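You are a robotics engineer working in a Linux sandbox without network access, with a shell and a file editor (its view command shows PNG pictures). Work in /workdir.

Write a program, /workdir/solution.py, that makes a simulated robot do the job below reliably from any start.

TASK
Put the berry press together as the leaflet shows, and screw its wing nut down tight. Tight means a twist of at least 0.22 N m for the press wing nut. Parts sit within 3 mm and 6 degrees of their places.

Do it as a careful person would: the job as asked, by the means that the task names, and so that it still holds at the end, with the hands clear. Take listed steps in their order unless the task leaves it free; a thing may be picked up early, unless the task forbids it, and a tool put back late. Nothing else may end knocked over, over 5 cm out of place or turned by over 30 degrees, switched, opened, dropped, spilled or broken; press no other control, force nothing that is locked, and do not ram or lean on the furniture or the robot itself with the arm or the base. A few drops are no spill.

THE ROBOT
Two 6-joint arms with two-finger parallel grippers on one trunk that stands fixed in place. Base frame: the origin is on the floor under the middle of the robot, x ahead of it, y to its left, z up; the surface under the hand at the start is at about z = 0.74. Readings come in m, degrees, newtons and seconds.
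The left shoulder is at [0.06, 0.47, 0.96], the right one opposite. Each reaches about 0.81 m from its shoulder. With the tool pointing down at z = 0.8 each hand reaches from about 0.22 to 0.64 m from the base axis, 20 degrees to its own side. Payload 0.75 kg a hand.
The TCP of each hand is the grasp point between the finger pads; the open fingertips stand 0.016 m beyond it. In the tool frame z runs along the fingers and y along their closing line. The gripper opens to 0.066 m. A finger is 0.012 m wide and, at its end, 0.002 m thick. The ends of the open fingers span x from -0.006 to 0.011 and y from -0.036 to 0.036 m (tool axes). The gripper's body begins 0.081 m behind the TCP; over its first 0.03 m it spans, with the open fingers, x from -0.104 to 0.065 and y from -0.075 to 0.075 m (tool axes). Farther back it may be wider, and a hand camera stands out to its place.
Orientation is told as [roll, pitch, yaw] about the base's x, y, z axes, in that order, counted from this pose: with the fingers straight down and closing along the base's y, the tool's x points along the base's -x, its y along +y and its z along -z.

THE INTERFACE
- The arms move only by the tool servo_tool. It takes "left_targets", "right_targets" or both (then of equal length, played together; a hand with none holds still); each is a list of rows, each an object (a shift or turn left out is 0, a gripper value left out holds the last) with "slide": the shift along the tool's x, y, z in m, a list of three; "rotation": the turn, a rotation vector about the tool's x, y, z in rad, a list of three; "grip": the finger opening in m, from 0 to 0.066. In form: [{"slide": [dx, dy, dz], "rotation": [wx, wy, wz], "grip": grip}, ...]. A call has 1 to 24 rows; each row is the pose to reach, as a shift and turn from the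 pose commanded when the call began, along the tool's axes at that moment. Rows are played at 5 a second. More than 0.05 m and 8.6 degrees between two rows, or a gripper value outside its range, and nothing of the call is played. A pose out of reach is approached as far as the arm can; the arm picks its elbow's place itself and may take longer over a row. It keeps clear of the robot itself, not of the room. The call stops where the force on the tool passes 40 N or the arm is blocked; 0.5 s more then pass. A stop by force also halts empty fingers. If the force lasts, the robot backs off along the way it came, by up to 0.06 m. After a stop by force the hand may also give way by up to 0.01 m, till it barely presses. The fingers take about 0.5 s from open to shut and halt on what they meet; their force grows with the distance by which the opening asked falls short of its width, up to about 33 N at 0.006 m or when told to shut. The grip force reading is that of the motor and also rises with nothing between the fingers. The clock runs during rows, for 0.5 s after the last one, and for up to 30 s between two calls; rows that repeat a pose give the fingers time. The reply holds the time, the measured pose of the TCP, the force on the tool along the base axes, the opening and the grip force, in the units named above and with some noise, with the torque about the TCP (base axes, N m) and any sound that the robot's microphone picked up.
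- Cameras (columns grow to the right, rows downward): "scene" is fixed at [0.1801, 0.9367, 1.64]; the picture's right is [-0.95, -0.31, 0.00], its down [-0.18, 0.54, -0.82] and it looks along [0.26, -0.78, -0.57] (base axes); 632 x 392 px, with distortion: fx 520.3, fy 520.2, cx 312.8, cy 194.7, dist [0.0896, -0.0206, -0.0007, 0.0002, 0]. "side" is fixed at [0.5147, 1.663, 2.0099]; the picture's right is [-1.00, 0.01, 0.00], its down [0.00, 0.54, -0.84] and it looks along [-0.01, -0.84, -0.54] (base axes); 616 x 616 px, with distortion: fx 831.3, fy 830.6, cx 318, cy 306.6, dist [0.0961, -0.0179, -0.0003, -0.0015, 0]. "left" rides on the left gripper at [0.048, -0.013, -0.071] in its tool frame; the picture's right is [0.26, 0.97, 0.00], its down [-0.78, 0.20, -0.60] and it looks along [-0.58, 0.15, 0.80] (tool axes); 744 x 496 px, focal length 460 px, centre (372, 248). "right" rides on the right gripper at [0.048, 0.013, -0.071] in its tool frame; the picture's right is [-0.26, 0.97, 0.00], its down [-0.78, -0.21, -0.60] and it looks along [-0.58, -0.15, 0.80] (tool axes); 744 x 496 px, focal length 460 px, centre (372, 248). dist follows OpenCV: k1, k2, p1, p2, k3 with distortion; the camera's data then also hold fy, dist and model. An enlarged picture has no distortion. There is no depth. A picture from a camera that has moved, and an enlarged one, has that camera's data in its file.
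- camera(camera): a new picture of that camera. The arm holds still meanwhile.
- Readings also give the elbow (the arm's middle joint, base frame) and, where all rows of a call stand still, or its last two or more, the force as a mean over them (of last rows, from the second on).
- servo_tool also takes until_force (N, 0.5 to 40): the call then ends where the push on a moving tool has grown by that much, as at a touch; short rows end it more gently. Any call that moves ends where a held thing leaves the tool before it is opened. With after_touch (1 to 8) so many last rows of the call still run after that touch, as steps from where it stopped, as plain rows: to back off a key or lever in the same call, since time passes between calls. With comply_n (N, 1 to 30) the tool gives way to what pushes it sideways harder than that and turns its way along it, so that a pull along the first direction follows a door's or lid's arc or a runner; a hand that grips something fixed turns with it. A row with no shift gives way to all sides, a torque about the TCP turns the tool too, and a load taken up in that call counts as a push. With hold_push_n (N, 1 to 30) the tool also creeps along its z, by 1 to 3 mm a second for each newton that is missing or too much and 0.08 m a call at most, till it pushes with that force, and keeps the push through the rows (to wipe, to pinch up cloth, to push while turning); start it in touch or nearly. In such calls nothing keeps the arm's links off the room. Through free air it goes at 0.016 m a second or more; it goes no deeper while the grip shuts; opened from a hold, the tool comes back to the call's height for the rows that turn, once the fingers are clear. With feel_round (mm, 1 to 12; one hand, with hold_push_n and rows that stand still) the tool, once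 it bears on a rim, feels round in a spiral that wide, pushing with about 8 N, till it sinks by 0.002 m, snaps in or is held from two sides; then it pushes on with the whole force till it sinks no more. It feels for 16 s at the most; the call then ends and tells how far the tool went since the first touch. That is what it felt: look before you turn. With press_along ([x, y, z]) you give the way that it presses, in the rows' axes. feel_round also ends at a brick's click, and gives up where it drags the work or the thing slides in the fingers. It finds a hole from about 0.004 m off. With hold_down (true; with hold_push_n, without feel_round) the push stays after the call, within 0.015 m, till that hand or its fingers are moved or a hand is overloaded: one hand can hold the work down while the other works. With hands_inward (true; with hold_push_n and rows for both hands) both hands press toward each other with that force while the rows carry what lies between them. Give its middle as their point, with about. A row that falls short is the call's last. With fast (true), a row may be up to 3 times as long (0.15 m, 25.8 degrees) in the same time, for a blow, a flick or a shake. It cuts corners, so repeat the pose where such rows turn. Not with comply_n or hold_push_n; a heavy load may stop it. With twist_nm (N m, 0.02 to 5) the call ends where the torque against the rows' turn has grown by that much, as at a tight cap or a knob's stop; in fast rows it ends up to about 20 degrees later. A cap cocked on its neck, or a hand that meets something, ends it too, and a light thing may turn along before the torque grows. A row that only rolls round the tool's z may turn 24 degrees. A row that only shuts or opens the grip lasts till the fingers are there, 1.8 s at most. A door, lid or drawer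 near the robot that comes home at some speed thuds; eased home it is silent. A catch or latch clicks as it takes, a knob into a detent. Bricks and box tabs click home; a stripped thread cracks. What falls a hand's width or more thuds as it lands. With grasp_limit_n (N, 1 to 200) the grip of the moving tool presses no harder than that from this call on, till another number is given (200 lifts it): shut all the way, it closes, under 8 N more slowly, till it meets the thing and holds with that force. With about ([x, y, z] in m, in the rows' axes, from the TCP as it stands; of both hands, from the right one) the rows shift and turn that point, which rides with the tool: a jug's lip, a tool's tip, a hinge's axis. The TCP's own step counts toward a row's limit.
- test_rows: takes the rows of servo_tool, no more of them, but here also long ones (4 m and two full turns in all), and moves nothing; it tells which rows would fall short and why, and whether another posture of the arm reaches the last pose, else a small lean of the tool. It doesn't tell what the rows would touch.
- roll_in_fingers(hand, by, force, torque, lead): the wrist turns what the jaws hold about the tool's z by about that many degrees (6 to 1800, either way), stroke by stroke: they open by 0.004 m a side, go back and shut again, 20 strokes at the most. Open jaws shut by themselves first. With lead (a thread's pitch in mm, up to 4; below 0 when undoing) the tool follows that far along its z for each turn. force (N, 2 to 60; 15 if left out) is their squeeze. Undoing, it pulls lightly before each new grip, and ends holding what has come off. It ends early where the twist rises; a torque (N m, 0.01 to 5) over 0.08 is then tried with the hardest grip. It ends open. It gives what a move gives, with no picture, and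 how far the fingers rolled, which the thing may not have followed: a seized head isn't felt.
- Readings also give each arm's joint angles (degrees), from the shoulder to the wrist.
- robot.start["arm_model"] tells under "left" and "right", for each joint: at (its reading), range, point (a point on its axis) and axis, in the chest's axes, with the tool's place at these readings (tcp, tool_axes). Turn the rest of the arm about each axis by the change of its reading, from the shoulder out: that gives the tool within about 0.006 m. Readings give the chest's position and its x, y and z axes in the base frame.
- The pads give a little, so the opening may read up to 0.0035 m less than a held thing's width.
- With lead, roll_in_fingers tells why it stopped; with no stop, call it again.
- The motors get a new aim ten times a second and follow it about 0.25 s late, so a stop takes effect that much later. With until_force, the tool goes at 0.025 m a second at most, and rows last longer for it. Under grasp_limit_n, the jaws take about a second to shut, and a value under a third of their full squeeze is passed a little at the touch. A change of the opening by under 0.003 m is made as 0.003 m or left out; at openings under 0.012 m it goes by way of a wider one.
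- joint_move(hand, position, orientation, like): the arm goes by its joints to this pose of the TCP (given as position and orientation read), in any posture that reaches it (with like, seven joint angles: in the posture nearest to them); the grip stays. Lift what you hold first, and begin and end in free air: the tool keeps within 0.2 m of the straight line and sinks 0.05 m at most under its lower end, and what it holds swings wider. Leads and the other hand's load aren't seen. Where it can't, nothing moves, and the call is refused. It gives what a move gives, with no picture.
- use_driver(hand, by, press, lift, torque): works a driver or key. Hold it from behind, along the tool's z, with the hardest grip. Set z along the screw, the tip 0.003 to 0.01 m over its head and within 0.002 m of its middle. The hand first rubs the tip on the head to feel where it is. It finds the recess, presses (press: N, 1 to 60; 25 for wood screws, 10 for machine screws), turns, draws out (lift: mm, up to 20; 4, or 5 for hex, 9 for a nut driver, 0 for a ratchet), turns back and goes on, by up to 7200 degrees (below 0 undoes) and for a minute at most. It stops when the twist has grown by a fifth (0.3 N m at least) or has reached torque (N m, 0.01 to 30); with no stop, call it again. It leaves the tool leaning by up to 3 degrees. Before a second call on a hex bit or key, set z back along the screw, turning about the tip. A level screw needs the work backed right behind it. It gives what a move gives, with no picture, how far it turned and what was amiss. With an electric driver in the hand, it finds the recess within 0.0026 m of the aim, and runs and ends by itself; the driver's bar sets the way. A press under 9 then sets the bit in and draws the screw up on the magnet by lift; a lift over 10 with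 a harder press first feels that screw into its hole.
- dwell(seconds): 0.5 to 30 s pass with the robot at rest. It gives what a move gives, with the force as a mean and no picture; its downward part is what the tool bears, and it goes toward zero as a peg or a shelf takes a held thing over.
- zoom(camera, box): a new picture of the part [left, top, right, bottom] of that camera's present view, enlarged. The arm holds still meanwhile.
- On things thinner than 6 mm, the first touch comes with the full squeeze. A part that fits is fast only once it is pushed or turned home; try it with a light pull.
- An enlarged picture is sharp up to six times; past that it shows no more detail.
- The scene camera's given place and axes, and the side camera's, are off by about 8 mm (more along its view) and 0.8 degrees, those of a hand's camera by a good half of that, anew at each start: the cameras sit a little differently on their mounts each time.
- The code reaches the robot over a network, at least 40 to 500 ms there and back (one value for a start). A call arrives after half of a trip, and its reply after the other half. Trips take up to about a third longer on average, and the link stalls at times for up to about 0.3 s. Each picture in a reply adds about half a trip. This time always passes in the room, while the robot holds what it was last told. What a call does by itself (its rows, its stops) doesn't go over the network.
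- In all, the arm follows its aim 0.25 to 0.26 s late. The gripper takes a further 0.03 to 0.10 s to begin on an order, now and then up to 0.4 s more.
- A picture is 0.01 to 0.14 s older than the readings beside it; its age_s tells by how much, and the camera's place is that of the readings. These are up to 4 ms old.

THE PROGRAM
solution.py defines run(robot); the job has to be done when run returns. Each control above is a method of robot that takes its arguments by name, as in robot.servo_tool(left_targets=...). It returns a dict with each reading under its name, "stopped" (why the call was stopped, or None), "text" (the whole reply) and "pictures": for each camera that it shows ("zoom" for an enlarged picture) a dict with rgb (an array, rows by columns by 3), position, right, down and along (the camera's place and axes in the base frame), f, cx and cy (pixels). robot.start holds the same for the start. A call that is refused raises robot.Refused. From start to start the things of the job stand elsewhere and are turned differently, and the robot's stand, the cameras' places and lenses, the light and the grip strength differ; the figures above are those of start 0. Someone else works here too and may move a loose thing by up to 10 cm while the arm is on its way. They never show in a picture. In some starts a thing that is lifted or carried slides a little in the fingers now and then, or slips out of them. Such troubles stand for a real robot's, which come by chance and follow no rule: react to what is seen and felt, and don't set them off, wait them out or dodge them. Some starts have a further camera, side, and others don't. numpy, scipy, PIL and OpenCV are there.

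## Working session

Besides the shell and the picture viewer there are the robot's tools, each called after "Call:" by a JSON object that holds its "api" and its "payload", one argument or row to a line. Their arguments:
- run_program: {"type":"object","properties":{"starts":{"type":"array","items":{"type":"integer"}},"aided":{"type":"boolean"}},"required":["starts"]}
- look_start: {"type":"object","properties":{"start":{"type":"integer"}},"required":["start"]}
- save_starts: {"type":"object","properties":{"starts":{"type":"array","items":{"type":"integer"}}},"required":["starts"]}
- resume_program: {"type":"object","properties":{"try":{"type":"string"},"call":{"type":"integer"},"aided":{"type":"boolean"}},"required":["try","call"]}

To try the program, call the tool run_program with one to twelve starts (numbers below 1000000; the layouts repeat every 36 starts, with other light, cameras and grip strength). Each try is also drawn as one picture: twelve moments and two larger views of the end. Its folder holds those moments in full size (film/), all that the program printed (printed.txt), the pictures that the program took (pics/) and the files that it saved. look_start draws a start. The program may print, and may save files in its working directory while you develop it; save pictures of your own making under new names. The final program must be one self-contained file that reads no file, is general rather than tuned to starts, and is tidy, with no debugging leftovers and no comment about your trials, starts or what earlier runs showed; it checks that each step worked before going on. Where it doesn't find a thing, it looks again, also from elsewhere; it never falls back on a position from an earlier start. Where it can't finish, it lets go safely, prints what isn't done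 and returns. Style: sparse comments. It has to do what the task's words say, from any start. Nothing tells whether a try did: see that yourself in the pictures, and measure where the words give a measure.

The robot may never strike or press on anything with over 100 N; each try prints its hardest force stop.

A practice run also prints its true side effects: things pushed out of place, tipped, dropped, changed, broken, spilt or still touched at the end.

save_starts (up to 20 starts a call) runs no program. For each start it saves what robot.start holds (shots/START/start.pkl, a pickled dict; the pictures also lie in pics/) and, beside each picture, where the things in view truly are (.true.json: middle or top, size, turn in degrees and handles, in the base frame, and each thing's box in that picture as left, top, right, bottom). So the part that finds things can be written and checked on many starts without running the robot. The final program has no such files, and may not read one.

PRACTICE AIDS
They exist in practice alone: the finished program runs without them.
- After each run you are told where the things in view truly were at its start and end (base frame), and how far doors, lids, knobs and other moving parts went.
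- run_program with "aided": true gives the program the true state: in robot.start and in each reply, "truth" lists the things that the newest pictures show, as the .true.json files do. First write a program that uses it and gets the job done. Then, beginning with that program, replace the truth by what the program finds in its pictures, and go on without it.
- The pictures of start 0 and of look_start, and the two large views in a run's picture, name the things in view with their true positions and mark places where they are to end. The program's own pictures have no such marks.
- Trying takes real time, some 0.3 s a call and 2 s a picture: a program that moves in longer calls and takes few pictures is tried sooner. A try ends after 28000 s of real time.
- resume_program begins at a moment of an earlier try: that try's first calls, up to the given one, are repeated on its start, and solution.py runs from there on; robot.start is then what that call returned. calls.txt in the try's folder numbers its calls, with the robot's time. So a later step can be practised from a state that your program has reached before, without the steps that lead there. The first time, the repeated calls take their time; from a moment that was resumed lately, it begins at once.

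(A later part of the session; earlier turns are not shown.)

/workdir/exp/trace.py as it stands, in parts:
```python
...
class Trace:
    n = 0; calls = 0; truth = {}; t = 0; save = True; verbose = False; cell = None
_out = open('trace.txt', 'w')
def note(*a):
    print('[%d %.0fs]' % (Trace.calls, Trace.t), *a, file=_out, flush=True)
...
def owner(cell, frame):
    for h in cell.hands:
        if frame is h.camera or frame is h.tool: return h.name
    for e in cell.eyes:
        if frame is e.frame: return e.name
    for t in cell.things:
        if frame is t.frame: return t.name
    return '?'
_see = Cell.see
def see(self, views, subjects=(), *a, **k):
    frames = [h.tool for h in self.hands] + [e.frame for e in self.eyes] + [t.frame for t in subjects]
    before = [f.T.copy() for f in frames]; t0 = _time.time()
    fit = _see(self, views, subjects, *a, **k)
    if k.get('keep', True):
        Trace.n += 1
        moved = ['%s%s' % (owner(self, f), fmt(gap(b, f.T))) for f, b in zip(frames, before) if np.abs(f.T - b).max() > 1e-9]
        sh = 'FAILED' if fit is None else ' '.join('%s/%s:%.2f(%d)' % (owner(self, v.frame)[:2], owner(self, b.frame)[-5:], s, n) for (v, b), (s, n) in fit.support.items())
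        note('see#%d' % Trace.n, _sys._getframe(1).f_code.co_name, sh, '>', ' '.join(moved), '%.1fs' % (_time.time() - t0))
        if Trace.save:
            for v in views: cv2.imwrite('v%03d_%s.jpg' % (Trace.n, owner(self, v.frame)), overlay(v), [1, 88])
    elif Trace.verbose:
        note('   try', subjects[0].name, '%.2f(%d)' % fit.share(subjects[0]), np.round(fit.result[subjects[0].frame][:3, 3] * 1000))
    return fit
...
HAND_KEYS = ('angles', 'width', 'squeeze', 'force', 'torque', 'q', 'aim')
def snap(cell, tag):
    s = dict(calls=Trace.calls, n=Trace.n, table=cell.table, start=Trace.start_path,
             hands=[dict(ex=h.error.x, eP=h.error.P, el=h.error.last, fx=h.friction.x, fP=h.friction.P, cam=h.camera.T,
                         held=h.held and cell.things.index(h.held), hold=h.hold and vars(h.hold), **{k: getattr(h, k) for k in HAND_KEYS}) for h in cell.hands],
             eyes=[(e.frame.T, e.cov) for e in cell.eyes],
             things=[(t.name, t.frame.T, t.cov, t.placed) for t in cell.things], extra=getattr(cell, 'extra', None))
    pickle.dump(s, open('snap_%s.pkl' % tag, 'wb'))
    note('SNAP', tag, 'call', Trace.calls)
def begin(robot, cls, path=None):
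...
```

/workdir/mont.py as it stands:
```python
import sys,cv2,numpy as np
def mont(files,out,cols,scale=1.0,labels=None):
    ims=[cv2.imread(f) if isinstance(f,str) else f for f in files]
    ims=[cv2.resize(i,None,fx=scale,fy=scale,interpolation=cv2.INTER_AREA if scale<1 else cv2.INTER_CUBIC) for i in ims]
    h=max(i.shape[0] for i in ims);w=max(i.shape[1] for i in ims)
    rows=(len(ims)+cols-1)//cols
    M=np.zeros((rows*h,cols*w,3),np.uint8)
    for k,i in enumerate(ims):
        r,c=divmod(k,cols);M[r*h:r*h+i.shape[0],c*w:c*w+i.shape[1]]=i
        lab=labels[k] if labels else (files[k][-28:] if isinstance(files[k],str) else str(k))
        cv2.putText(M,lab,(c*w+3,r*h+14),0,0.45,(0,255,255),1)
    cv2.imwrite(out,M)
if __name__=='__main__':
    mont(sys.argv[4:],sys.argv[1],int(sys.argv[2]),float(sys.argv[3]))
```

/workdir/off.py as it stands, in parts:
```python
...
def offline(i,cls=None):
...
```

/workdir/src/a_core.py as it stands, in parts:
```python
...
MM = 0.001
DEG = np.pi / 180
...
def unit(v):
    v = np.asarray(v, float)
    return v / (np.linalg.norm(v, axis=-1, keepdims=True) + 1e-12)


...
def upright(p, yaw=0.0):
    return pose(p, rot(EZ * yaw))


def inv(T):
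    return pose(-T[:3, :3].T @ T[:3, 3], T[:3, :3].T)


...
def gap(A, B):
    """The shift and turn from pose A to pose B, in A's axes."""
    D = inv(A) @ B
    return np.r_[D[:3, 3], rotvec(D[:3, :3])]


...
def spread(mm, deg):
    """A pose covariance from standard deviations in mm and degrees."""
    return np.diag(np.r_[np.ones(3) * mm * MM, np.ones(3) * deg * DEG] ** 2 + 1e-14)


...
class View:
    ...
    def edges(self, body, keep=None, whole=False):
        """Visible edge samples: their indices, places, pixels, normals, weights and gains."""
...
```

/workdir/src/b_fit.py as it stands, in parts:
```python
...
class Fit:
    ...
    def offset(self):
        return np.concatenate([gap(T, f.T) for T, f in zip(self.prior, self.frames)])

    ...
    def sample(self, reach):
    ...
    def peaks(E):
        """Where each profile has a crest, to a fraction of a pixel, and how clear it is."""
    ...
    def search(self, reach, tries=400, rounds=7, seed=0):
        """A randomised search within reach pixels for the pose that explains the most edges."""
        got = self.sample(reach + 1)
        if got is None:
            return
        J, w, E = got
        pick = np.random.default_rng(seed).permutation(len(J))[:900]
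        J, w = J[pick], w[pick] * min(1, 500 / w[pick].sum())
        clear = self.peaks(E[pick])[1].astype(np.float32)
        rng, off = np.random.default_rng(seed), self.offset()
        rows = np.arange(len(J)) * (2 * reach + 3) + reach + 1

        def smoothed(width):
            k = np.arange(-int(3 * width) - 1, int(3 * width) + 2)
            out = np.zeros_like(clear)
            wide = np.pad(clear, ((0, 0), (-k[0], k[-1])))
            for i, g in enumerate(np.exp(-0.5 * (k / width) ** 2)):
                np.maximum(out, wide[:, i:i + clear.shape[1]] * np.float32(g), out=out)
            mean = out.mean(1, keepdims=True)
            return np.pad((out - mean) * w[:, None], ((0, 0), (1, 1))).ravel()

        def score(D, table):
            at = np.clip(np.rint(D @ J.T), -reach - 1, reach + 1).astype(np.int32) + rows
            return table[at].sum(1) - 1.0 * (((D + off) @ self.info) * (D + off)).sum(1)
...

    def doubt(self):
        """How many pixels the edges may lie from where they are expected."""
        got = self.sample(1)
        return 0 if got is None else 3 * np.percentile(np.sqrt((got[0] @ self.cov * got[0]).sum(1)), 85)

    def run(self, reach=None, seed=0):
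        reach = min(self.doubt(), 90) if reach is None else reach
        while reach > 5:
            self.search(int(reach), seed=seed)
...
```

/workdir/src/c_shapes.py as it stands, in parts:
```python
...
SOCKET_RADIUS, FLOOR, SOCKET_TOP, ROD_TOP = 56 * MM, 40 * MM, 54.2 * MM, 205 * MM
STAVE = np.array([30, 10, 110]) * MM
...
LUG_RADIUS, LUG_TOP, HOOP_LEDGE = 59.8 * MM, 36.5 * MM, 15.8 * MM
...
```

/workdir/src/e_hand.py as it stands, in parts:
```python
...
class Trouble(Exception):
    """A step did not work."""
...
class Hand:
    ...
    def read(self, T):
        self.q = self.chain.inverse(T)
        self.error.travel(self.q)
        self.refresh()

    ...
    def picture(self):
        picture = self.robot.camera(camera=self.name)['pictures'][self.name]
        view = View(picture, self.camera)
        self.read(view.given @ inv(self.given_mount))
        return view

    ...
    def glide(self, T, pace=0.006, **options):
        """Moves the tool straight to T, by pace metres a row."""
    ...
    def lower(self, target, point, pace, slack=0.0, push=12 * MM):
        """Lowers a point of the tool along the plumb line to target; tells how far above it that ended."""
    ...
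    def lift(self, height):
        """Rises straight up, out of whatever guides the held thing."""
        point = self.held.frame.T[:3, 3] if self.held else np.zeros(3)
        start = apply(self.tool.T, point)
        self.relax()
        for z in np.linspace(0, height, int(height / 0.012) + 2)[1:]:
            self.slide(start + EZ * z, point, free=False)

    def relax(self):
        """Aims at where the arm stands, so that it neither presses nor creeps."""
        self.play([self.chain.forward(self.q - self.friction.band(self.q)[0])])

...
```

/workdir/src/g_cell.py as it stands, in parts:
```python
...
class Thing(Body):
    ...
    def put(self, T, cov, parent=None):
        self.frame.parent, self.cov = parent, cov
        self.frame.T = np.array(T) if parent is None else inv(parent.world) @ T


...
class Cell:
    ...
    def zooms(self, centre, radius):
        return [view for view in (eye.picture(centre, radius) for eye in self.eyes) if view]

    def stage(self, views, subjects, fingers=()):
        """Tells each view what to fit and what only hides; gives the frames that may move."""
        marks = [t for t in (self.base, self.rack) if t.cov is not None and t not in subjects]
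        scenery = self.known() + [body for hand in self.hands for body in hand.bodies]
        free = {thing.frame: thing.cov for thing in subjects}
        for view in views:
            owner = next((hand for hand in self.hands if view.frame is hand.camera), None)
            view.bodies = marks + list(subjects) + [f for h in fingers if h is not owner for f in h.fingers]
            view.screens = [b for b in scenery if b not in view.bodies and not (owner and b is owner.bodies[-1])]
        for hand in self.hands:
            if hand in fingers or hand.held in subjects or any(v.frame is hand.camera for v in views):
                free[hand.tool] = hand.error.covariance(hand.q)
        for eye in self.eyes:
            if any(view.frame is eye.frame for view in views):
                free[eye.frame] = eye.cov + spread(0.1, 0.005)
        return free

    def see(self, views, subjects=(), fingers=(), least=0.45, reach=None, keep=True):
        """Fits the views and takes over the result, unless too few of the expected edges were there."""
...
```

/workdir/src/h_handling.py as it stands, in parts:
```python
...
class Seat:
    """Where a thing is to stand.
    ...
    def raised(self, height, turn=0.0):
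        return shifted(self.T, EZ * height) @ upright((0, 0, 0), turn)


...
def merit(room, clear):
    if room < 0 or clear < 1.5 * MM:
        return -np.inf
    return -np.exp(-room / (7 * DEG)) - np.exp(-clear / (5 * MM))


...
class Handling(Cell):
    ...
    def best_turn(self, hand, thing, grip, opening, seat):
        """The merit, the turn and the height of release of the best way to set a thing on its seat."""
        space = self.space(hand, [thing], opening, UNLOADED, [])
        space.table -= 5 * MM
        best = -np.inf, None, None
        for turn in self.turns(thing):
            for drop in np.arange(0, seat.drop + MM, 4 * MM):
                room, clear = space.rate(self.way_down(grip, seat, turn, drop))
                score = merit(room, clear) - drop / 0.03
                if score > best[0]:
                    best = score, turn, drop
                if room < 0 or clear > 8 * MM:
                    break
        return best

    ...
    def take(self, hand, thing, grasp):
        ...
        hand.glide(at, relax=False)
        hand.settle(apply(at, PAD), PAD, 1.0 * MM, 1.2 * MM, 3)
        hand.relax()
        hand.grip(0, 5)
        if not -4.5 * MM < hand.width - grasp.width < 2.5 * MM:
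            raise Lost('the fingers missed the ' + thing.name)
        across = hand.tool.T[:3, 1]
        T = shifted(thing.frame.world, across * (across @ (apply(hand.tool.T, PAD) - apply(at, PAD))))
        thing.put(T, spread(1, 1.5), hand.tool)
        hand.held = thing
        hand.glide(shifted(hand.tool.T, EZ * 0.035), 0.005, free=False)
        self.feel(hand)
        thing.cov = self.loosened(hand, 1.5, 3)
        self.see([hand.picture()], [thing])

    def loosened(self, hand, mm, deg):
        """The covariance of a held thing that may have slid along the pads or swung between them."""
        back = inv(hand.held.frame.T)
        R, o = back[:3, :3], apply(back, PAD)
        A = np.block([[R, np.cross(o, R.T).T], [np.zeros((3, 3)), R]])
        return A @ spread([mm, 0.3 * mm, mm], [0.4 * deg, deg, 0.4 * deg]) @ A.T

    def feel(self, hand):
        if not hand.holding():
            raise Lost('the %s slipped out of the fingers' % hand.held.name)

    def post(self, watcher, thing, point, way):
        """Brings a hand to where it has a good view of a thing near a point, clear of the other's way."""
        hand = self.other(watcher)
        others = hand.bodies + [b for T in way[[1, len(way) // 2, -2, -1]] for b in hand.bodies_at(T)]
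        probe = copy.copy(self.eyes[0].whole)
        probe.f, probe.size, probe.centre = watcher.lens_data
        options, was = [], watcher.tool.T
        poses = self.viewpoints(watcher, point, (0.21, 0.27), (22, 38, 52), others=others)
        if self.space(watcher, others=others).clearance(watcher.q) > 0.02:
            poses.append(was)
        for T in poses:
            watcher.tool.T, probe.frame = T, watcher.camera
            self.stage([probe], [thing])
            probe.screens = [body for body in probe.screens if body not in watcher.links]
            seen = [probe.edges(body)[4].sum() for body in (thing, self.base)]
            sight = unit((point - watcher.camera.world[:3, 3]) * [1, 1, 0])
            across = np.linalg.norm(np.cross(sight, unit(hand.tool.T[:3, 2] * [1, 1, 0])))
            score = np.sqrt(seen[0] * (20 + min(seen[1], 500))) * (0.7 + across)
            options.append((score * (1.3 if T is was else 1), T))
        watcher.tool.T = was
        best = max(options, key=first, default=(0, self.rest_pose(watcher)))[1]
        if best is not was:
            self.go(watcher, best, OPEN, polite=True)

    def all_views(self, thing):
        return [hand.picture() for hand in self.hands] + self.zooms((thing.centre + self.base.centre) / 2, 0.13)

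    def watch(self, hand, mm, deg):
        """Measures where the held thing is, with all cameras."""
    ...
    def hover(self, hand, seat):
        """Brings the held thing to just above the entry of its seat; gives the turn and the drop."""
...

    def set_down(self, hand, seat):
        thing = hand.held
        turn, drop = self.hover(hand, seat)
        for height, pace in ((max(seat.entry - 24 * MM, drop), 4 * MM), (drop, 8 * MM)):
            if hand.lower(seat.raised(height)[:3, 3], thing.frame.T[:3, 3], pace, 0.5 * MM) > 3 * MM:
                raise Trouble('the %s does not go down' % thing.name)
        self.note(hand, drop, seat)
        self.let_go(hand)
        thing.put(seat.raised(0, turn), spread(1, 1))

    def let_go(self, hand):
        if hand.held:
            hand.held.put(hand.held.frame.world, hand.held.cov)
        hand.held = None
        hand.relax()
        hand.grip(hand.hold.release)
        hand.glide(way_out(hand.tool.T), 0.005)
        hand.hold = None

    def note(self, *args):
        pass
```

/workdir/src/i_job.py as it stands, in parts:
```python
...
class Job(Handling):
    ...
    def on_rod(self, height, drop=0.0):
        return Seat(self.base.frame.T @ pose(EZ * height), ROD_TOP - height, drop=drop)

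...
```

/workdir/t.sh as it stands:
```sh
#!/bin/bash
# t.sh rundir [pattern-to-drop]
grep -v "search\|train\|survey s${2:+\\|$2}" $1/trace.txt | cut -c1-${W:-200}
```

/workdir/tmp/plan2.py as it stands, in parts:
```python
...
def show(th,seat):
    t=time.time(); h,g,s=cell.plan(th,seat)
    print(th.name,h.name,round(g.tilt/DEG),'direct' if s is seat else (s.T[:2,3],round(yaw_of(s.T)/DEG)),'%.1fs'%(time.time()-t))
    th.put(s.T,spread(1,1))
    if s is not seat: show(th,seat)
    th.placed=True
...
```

```bash
cd /workdir; ./t.sh runs/019_start0 'see#\|slide miss\|SNAP' | cut -c1-170 | head -70;  ./t.sh runs/019_start0 | grep 'slide miss' | head -45
```

```text
[48 134s] plan drain grid right tilt 58 direct 4.6s
[58 174s] grip right 0 -> 27.2 33.3 q [ 33.  67.  67. -86.  42. 124.]
[106 250s]    lower to 0: (-0.3 1.0 0.8 | 1.0 0.0 101.2) F [-12.1  -6.9   7.9] w 27.1
[108 252s] grip right 40 -> 40.1 0.1 q [  28.   63.   65.   85.   42. -113.]
[113 255s] SITS True drain grid xyz [ 0.9  0.3 40.3] yaw -180.0 tilt 0.3 TRUE [ 1.  0. 50.] yaw 23.0 tilt 0; believed [ 0.9  0.3 50.3]
[113 255s] plan stave left tilt 60 direct 0.1s
[127 281s] grip left 0 -> 8.8 33.1 q [ -2.  47.  88. -66.  67. 133.]
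[162 329s]    lower to 0: (-0.8 0.2 0.7 | -0.1 0.4 -0.0) F [-9.5  6.6  4.9] w 8.8
[164 332s] grip left 22 -> 21.8 0.0 q [-37.  66.  43. -62.  31.  81.]
[169 334s] SITS True stave xyz [52.4 18.9 39.9] yaw 109.7 tilt 0.3 TRUE [52. 19. 95.] yaw -70.0 tilt 0; believed [52.1 18.9 94.9]
[169 334s] real 309.17604327201843
[169 334s] plan stave left tilt 40 direct 0.1s
[179 354s] grip left 0 -> 8.9 33.0 q [ -8.  49.  72. -42.  62. 108.]
[210 408s]    lower to 0: (-1.4 0.4 0.4 | 0.2 0.3 0.8) F [-8.9 10.6  2.2] w 8.8
[212 410s] grip left 22 -> 21.8 0.1 q [-49.  60.  44.  23.  38. -29.]
[217 413s] SITS True stave xyz [28.4 48.5 39.9] yaw 150.7 tilt 0.1 TRUE [28. 48. 95.] yaw -28.0 tilt 0; believed [28.4 48.5 94.9]
[217 413s] real 377.55015301704407
[217 413s] plan stave left tilt 20 via [ 0.35 -0.02] yaw 105 0.6s
[230 438s] grip left 0 -> 8.8 32.7 q [-14.  58.  47. -17.  71.  85.]
[253 483s]    lower to 0: (-3.2 -0.9 0.4 | -0.1 0.9 0.2) F [ 5.2 -8.8  6.4] w 8.8
[255 485s] grip left 22 -> 21.8 0.0 q [-57.  47.  70.  -6.  42.  25.]
[256 488s] plan stave right tilt 45 direct 0.1s
[270 519s] grip right 0 -> 8.8 32.9 q [  44.   47.   79.   61.   46. -101.]
[293 560s]    lower to 0: (1.0 0.7 0.6 | 0.5 0.2 0.1) F [-13.2  -5.8   3.2] w 8.8
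[295 563s] grip right 22 -> 21.8 0.1 q [ 28.  57.  52.  45.  43. -65.]
[300 566s] SITS True stave xyz [ 52.4 -18.5  40.1] yaw 70.4 tilt 0.1 TRUE [ 52. -19.  95.] yaw -110.0 tilt 0; believed [ 52.3 -18.4  95.1]
[300 566s] real 501.9750409126282
[300 566s] plan stave left tilt 15 via [ 0.35 -0.02] yaw 105 0.9s
[311 589s] grip left 0 -> 8.8 33.7 q [-26.  44.  72. -13.  58.  75.]
[329 615s]    lower to 0: (1.0 -0.9 0.7 | -0.0 -0.4 -0.0) F [-6.1 12.1  0.8] w 8.8
[331 617s] grip left 22 -> 21.8 0.0 q [-58.  50.  63.  -2.  53.  22.]
[332 620s] plan stave right tilt 30 direct 0.1s
[346 652s] grip right 0 -> 8.8 32.6 q [ 49.  47.  71.  36.  48. -75.]
[373 694s]    lower to 0: (1.1 0.4 0.2 | -0.0 0.1 0.0) F [4.2 4.3 7. ] w 8.8
[375 697s] grip right 22 -> 21.8 0.1 q [37. 50. 59. -3. 42. 12.]
[380 700s] SITS True stave xyz [ 28.2 -48.1  40. ] yaw 30.5 tilt 0.1 TRUE [ 28. -48.  95.] yaw -150.0 tilt 0; believed [ 28.2 -48.   95. ]
[380 700s] real 618.8323166370392
[380 700s] plan stave left tilt 45 direct 0.1s
[391 721s] grip left 0 -> 8.8 32.7 q [-13.  52.  69. -49.  59. 107.]
[417 773s]    lower to 0: (-0.7 1.0 0.2 | -0.3 0.3 0.2) F [  6.5 -12.    3.8] w 8.8
[419 775s] grip left 22 -> 21.8 0.0 q [-59.  69.  29.  48.  67. -78.]
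[424 778s] SITS True stave xyz [-9.4 55.  40. ] yaw -169.9 tilt 0.3 TRUE [-9. 56. 95.] yaw 10.0 tilt 0; believed [-9.4 55.3 95. ]
[424 778s] real 693.2486109733582
[424 778s] plan stave left tilt 45 direct 0.1s
[437 803s] grip left 0 -> 8.8 33.1 q [-12.  60.  52. -46.  66. 101.]
[467 851s]    lower to 0: (1.7 0.5 0.6 | 1.1 0.3 -179.3) F [ 5.3 -5.4  4.7] w 8.8
[469 853s] grip left 22 -> 21.8 0.1 q [-55.  59.  48.  12.  26. -10.]
[474 856s] SITS True stave xyz [-42.5 -35.5  39.9] yaw 130.3 tilt 0.2 TRUE [-43. -36.  95.] yaw -49.0 tilt 0; believed [-42.6 -35.7  94.9]
[474 856s] real 765.4750180244446
[474 856s] plan stave left tilt 40 direct 0.1s
[484 876s] grip left 0 -> 8.8 32.6 q [-24.  47.  76. -46.  50.  99.]
[509 914s]    lower to 0: (1.6 1.0 0.6 | 0.8 0.2 -179.8) F [ 12.  -12.4   4.7] w 8.8
[511 916s] grip left 22 -> 21.8 0.1 q [-44.  62.  40. -33.  52.  64.]
[516 919s] SITS True stave xyz [-57.   -0.1  40.2] yaw 89.0 tilt 0.1 TRUE [-56.   0.  95.] yaw -90.0 tilt 0; believed [-57.   -0.1  95.2]
[516 919s] real 830.8892912864685
[516 919s] plan stave left tilt 45 via [ 0.35 -0.02] yaw 75 1.2s
[526 939s] grip left 0 -> 8.8 32.8 q [-20.  54.  64. -49.  56. 100.]
[547 976s]    lower to 0: (-0.9 -1.9 0.7 | -0.2 0.5 0.7) F [ 4.6 -4.2  3.8] w 8.8
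[549 978s] grip left 22 -> 21.8 0.1 q [-46.  47.  80. -58.  43. 103.]
[550 981s] plan stave right tilt 15 direct 0.1s
[562 1009s] grip right 0 -> 8.8 33.5 q [ 55.  48.  66.   9.  51. -23.]
[590 1053s]    lower to 0: (0.5 0.4 0.7 | 0.0 0.1 -0.0) F [-0.6  2.   2.6] w 8.8
[592 1055s] grip right 22 -> 21.8 0.1 q [ 42.  56.  43. -10.  71.  56.]
[597 1058s] SITS True stave xyz [ -9.8 -55.1  39.8] yaw -9.7 tilt 0.2 TRUE [-10. -55.  95.] yaw 170.0 tilt 0; believed [ -9.9 -54.9  94.8]
[597 1058s] real 963.2422866821289
[597 1058s] plan stave left tilt 45 via [ 0.35 -0.02] yaw 75 0.9s
[607 1077s] grip left 0 -> 8.8 32.7 q [-18.  64.  45. -45.  63.  93.]
[627 1107s]    lower to 0: (-0.4 -0.4 0.7 | 0.2 0.0 0.5) F [-4.8  5.   5.8] w 8.8
[629 1109s] grip left 22 -> 21.8 0.0 q [-46.  47.  79. -57.  43. 102.]
[630 1112s] plan stave right tilt 20 direct 0.1s
[77 209s]       slide miss [ 0.1 -0.4 -0.3] z 209.7 F [-1.9 -1.8  0.8] w 27.2
[78 211s]       slide miss [-0.2 -0.4 -0.9] z 204.8 F [-11.2  -7.   -0.7] w 27.2
[79 212s]       slide miss [-0.2  0.2  1.1] z 201.9 F [-8.4 -4.4  0.3] w 27.2
[80 213s]       slide miss [-0.3  0.3  1.7] z 199.6 F [1.1 0.5 2.8] w 27.2
[81 215s]       slide miss [-0.2  0.2  1.7] z 195.6 F [-5.6 -3.4  1.3] w 27.2
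[82 216s]       slide miss [-0.5  0.4  0.3] z 190.3 F [5.6 1.6 0.5] w 27.2
[83 217s]       slide miss [-0.2  0.2  0.6] z 186.5 F [-12.2  -5.1   0.6] w 27.2
[84 219s]       slide miss [-0.1  0.4  0.9] z 183.1 F [3.8 1.6 1.7] w 27.2
[85 220s]       slide miss [-0.1 -0.2 -1.1] z 179.0 F [-8.5 -3.3  2.4] w 27.2
[86 221s]       slide miss [0.3 0.9 2.5] z 173.6 F [ 6.6  3.5 -1.4] w 27.2
[87 223s]       slide miss [-0.3 -0.1 -0.3] z 165.2 F [-12.   -5.4   1.1] w 27.2
[88 224s]       slide miss [0.3 0.7 4.6] z 161.9 F [3.7 1.8 1.5] w 27.2
[89 226s]       slide miss [0.1 0.3 0.3] z 151.7 F [-11.6  -5.4   1.6] w 27.2
[90 227s]       slide miss [-0.1  0.6 -0. ] z 143.3 F [-10.9  -4.3   2.1] w 27.1
[91 229s]       slide miss [0.  1.2 4.7] z 140.1 F [ 2.5 -0.6  2.3] w 27.1
[92 230s]       slide miss [-1.3 -0.2 -0.7] z 128.8 F [-9.  -3.4  2.1] w 27.1
[93 232s]       slide miss [-0.6  0.3 -0.8] z 120.0 F [-11.2  -4.6   1.9] w 27.1
[94 233s]       slide miss [-1.   1.1  0.4] z 112.4 F [-8.8 -5.3  3. ] w 27.1
[95 235s]       slide miss [-0.4  0.8 -0.2] z 104.3 F [-9.3 -5.7  3.3] w 27.1
[96 236s]       slide miss [-0.7  1.3  0.8] z 97.1 F [-7.8 -4.6  3.7] w 27.1
[97 238s]       slide miss [-0.6  0.9  0.2] z 89.3 F [-5.9 -3.3  3. ] w 27.1
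[98 239s]       slide miss [-0.7  0.6 -0.3] z 81.0 F [-10.2  -5.1   3.3] w 27.1
[99 241s]       slide miss [-0.6  0.8 -0.9] z 72.1 F [-11.3  -5.2   3.9] w 27.1
[100 242s]       slide miss [-0.6  0.7 -0.7] z 63.3 F [-11.5  -5.9   4.1] w 27.1
[101 244s]       slide miss [-0.8  0.6  0.1] z 55.4 F [-10.7  -4.4   4.8] w 27.1
[102 245s]       slide miss [-1.   0.5 -0.3] z 47.1 F [-9.8 -4.6  4.3] w 27.1
[103 246s]       slide miss [-0.7  0.7  1.5] z 41.0 F [-10.3  -4.8   6.2] w 27.1
[104 248s]       slide miss [-0.7  0.8  1.5] z 41.0 F [-12.   -6.2   6.4] w 27.1
[105 249s]       slide miss [-0.6  1.1  2.8] z 40.8 F [-12.8  -7.9   7.8] w 27.1
[106 250s]       slide miss [-0.6  1.3  4.1] z 40.8 F [-12.1  -6.9   7.9] w 27.1
[123 276s]       slide miss [-1.4 -0.1 -1.9] z 105.8 F [10.1  0.5 -3. ] w 24.3
[124 278s]       slide miss [-1.1  0.2 -1.3] z 106.6 F [-9.  -1.1  3. ] w 24.3
[125 279s]       slide miss [-1.   0.2 -0.6] z 107.3 F [-7.5 -0.4  1.6] w 24.3
[150 315s]       slide miss [-0.1  1.2 -1.2] z 58.8 F [-9.   6.7 -1.3] w 8.8
[151 316s]       slide miss [ 1.8 -1.   2.3] z 61.0 F [ 7.4 -6.3  0.1] w 8.8
[152 317s]       slide miss [-1.   0.1 -1.4] z 57.7 F [12.2 -9.6 -3.2] w 8.8
[153 318s]       slide miss [0.7 0.4 0.5] z 59.7 F [-10.5   8.4   0.5] w 8.8
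[154 319s]       slide miss [ 0.1  0.3 -0.1] z 59.6 F [-9.8  8.7 -0.8] w 8.8
[155 321s]       slide miss [ 1.1 -1.   1.9] z 57.5 F [ 4.5 -5.5  2.8] w 8.8
[156 322s]       slide miss [ 0.6 -0.4 -0.3] z 51.3 F [ 5.2 -5.6  2.8] w 8.8
[157 323s]       slide miss [ 0.7 -0.2  1.6] z 48.9 F [ 1.3 -2.1  3.1] w 8.8
[158 324s]       slide miss [ 0.1 -0.8  1.3] z 44.6 F [ 3.4 -2.   2.8] w 8.8
[159 326s]       slide miss [ 0.  -0.6  1.6] z 40.9 F [-14.7  10.4   2.4] w 8.8
[160 327s]       slide miss [ 0.1 -0.9  3. ] z 41.2 F [-8.9  6.1  4.9] w 8.8
[161 328s]       slide miss [ 0.1 -0.7  1.6] z 41.1 F [-11.6   6.3   3.1] w 8.8
```

```bash
cd /workdir; ls runs/019_start1/film; python3 mont.py tmp/m.png 2 1 runs/019_start1/v029_left.jpg runs/019_start1/v029_right.jpg runs/019_start1/v029_scene.jpg runs/019_start1/v029_side.jpg; python3 mont.py tmp/m2.png 2 1 runs/019_start1/v020_right.jpg runs/019_start1/v021_*.jpg runs/019_start1/v022_right.jpg runs/019_start1/film/08*
```

```text
00_0s.png
01_20s.png
02_47s.png
03_66s.png
04_91s.png
05_126s.png
06_165s.png
07_203s.png
08_243s.png
09_285s.png
10_336s.png
11_393s.png
```

View /workdir/tmp/m.png

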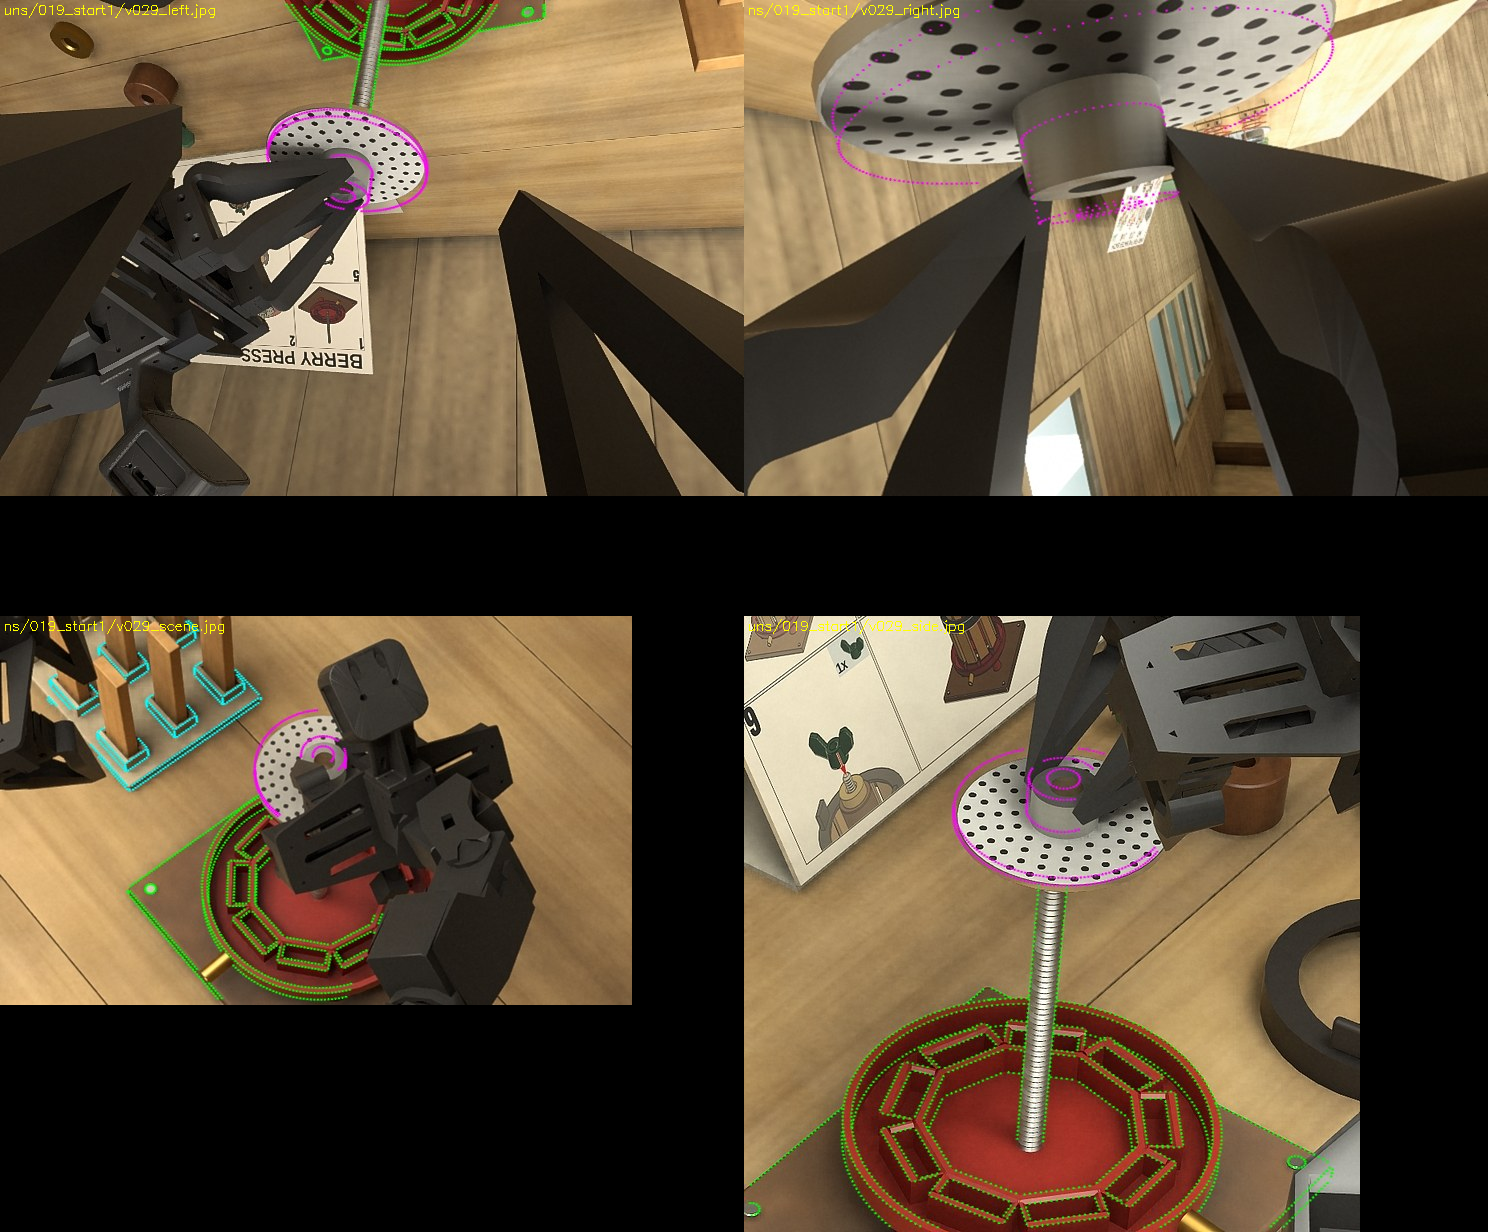

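View /workdir/tmp/m2.png

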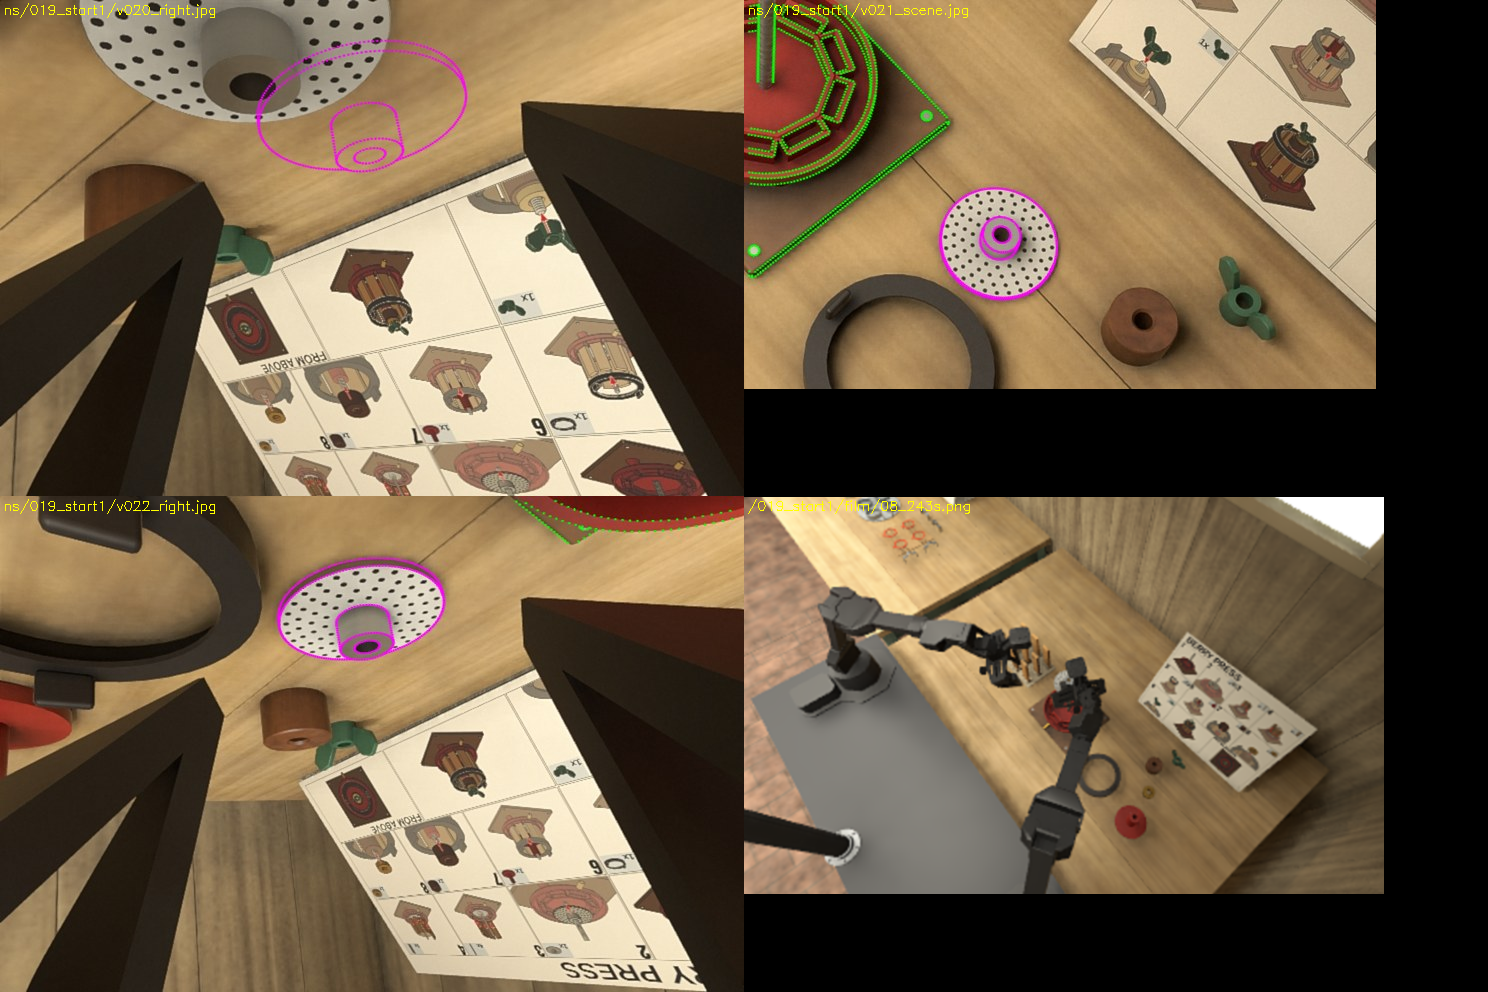

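```bash
cd /workdir
python3 - <<'EOF'
p='/workdir/src/b_fit.py'
s=open('/workdir/src/b_fit.py').read()
s=s.replace('''        pick = np.random.default_rng(seed).permutation(len(J))[:900]
        J, w = J[pick], w[pick] * min(1, 500 / w[pick].sum())
        clear = self.peaks(E[pick])[1].astype(np.float32)
        rng, off = np.random.default_rng(seed), self.offset()
''','''        rng, off = np.random.default_rng(seed), self.offset()
        doubts = self.doubts(J)
        telling = np.minimum(4 * doubts / min(reach, doubts.max()), 1) ** 2
        pick = rng.permutation(np.flatnonzero(rng.random(len(J)) < telling))[:900]
        J, w = J[pick], w[pick] * min(1, 500 / w[pick].sum())
        clear = self.peaks(E[pick])[1].astype(np.float32)
''')
s=s.replace('''    def doubt(self):
        """How many pixels the edges may lie from where they are expected."""
        got = self.sample(1)
        return 0 if got is None else 3 * np.percentile(np.sqrt((got[0] @ self.cov * got[0]).sum(1)), 85)

    def run(self, reach=None, seed=0):
        reach = min(self.doubt(), 90) if reach is None else reach
''','''    def doubts(self, J):
        """How many pixels the edges may lie from where they are expected."""
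        return 3 * np.sqrt((J @ self.cov * J).sum(1))

    def run(self, reach=None, seed=0):
        if reach is None:
            got = self.sample(1)
            reach = min(max([np.percentile(self.doubts(got[0][part]), 80) for *_, part in self.groups], default=0), 90)
''')
open(p,'w').write(s)

p='/workdir/src/h_handling.py'; s=open(p).read()
s=s.replace("score = merit(room, clear) - drop / 0.03","score = merit(room, clear) - drop / 0.08").replace("if room < 0 or clear > 8 * MM:","if room < 0 or clear > 12 * MM:")
a=s.index("    def set_down(self"); b=s.index("    def let_go(self")
s=s[:a]+'''    def set_down(self, hand, seat):
        thing = hand.held
        turn, drop = self.hover(hand, seat)
        for _ in range(3):
            if all(hand.lower(seat.raised(height)[:3, 3], thing.frame.T[:3, 3], pace, 0.5 * MM) < 3 * MM
                   for height, pace in ((max(seat.entry - 24 * MM, drop), 4 * MM), (drop, 8 * MM))):
                break
            hand.relax()
            self.watch(hand, 1.5, 3)
            off = gap(seat.raised(0, turn), thing.frame.world)
            self.note(hand, drop, seat)
            if off[2] < max(seat.drop, 3 * MM) and np.hypot(*off[3:5]) < 4 * DEG:
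                break
            if off[2] > seat.entry - 0.012:
                raise Trouble('the %s does not go in' % thing.name)
            hand.lift(6 * MM)
            hand.glide(seat.raised(off[2] + 6 * MM, turn) @ inv(thing.frame.T), 0.003, free=False)
        else:
            raise Trouble('the %s does not go down' % thing.name)
        self.note(hand, drop, seat)
        self.let_go(hand)
        thing.put(seat.raised(0, turn), spread(1, 1))

'''+s[b:]
s=s.replace('''        self.feel(hand)
        thing.cov = self.loosened(hand, 1.5, 3)
        self.see([hand.picture()], [thing])
''','''        self.feel(hand)
''').replace("thing.put(T, spread(1, 1.5), hand.tool)","thing.put(T, spread(0.7, 1), hand.tool)")
s=s.replace('''    def all_views(self, thing):
        return [hand.picture() for hand in self.hands] + self.zooms((thing.centre + self.base.centre) / 2, 0.13)
''','''    def in_sight(self, thing, frame, lens):
        """How much of a thing and of the base a camera would show."""
        probe = copy.copy(self.eyes[0].whole)
        probe.frame, (probe.f, probe.size, probe.centre) = frame, lens
        self.stage([probe], [thing])
        return [probe.edges(body)[4].sum() for body in (thing, self.base)]

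    def room_view(self, thing):
        """An enlarged picture from the fixed camera that has the better sight of a thing."""
        def sight(eye):
            return self.in_sight(thing, eye.frame, (4 * eye.whole.f, 4 * eye.whole.size, 4 * eye.whole.centre))[0]

        centre = thing.centre + 0.05 * unit(self.base.centre - thing.centre)
        view = max(self.eyes, key=sight).picture(centre, 0.12)
        return [view] if view else []

    def all_views(self, thing):
        return [hand.picture() for hand in self.hands] + self.room_view(thing)
''')
s=s.replace('''        probe = copy.copy(self.eyes[0].whole)
        probe.f, probe.size, probe.centre = watcher.lens_data
        options, was''','''        options, was''')
s=s.replace('''            watcher.tool.T, probe.frame = T, watcher.camera
            self.stage([probe], [thing])
            probe.screens = [body for body in probe.screens if body not in watcher.links]
            seen = [probe.edges(body)[4].sum() for body in (thing, self.base)]
''','''            watcher.tool.T = T
            seen = self.in_sight(thing, watcher.camera, watcher.lens_data)
''')
open(p,'w').write(s)
p='/workdir/src/g_cell.py'; s=open(p).read()
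s=s.replace("if b not in view.bodies and not (owner and b is owner.bodies[-1])]","if b not in view.bodies + (owner.links + owner.bodies[-1:] if owner else [])]")
open(p,'w').write(s)
p='/workdir/src/e_hand.py'; s=open(p).read()
open(p,'w').write(s)

p='/workdir/exp/trace.py'; s=open(p).read()
s=s.replace("    fit = _see(self, views, subjects, *a, **k)\n","""    pre = state(self) if k.get('keep', True) else None
    fit = _see(self, views, subjects, *a, **k)
    caller = _sys._getframe(1).f_code.co_name
    if pre and (fit is None or caller in Trace.dump):
        pickle.dump((pre, [(owner(self, v.frame), cv2.imencode('.png', v.rgb)[1], v.f, v.centre) for v in views], [self.things.index(t) for t in subjects], a, k, fit and state(self)), open('see%03d.pkl' % (Trace.n + 1), 'wb'))
""")
s=s.replace("n = 0; calls = 0;","dump = (); n = 0; calls = 0;")
s=s.replace("def snap(cell, tag):\n    s = dict(","def state(cell):\n    return copy.deepcopy(dict(").replace("""extra=getattr(cell, 'extra', None))
    pickle.dump(s, open""","""extra=getattr(cell, 'extra', None)))
def snap(cell, tag):
    pickle.dump(state(cell), open""")
open(p,'w').write(s)
EOF
cat > exp/e6.py <<'EOF'

def run(robot):
    cell = begin(robot, Job, '/workdir/runs/019_start0/snap_stave140.pkl')
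    t0 = _time.time()
    Trace.slides = True; Trace.dump = ('watch', 'sits')
    cell.fit(cell.hoop, Seat(cell.base.frame.T @ upright([0, 0, FLOOR + STAVE[2] - HOOP_LEDGE], np.pi / 2), HOOP_LEDGE))
    snap(cell, 'hoop')
    for th, z in ((cell.plate, 60), (cell.block, 145), (cell.collar, 177)):
        cell.fit(th, cell.on_rod(z * MM))
        snap(cell, th.name.split()[1])
        note('real', _time.time() - t0)
EOF
python3 build.py exp/trace.py exp/e6.py; tail -2 runs/019_start0/trace.txt | cut -c1-100; tail -1 runs/019_start0/calls.txt; df -h /workdir | tail -1
```

```text
[677 1188s] SNAP stave140 call 677
[677 1188s] real 1082.0153210163116
677 1188.7 s zoom
/dev/vda        252G  2.5G   79G   4% /
```

Call:
{"api": "resume_program", "payload": {
  "try": "019_start0",
  "call": 677,
  "aided": true
}}

```text
start 0: the program crashed; ended at 1306 s after 71 calls; force stops 0; side effects: lt ram is still touched; picture: runs/020_start0/film.png
truly, at the start (base frame, m): press stave middle [0.502, 0.284, 0.803], turned -90.0 degrees; press stave middle [0.502, 0.22, 0.803], turned -90.0 degrees; press stave middle [0.502, 0.156, 0.803], turned -90.0 degrees; press stave middle [0.55, 0.284, 0.803], turned -90.0 degrees; press stave middle [0.55, 0.22, 0.803], turned -90.0 degrees; press stave middle [0.55, 0.156, 0.803], turned -90.0 degrees; press stave middle [0.598, 0.284, 0.803], turned -90.0 degrees; press stave middle [0.598, 0.22, 0.803], turned -90.0 degrees; press stave middle [0.598, 0.156, 0.803], turned -90.0 degrees; drain grid middle [0.641, -0.251, 0.75], turned -78.0 degrees; basket hoop middle [0.449, -0.254, 0.758], turned -88.0 degrees; pressing plate middle [0.497, -0.409, 0.783], turned -74.0 degrees; pressing block middle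 [0.632, -0.366, 0.756], turned -81.0 degrees; thrust collar middle [0.597, -0.468, 0.745], turned -83.0 degrees; press wing nut middle [0.724, -0.395, 0.758], turned -124.0 degrees
truly, at the end (base frame, m): press stave middle [0.582, -0.031, 0.835], turned -70.0 degrees; press stave middle [0.558, -0.098, 0.835], turned -150.0 degrees; press stave middle [0.474, -0.05, 0.835], turned -90.0 degrees; press stave middle [0.558, -0.002, 0.835], turned -28.0 degrees; press stave middle [0.521, 0.005, 0.835], turned 10.0 degrees; press stave middle [0.52, -0.105, 0.835], turned 170.0 degrees; press stave middle [0.582, -0.069, 0.835], turned -110.0 degrees; press stave middle [0.487, -0.086, 0.835], turned -49.0 degrees; press stave middle [0.487, -0.014, 0.835], turned -130.0 degrees; drain grid middle [0.531, -0.05, 0.79], turned 23.0 degrees; basket hoop middle [0.531, -0.05, 0.893], turned 90.0 degrees; pressing plate middle [0.455, -0.424, 0.797], turned -71.0 degrees; pressing block middle [0.632, -0.366, 0.756], turned -81.0 degrees; thrust collar middle [0.597, -0.468, 0.745], turned -83.0 degrees; press wing nut middle [0.724, -0.395, 0.758], turned -124.0 degrees
no way to set the pressing plate down
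no way to set the pressing plate down
no way to set the pressing plate down
no way to set the pressing plate down
no way to set the pressing plate down
no way to set the pressing plate down
no way to set the pressing plate down
no way to set the pressing plate down
Traceback (most recent call last):
  File "solution.py", line 1970, in run
    cell.fit(th, cell.on_rod(z * MM))
    ~~~~~~~~^^^^^^^^^^^^^^^^^^^^^^^^^
  File "solution.py", line 1808, in fit
    self.set_down(hand, goal)
    ~~~~~~~~~~~~~^^^^^^^^^^^^
  File "solution.py", line 1667, in set_down
    turn, drop = self.hover(hand, seat)
                 ~~~~~~~~~~^^^^^^^^^^^^
  File "solution.py", line 1647, in hover
    turn, drop = plan()
                 ~~~~^^
  File "solution.py", line 1644, in plan
    raise Trouble('no way to set the %s down' % thing.name)
<run_path>.Trouble: no way to set the pressing plate down
```

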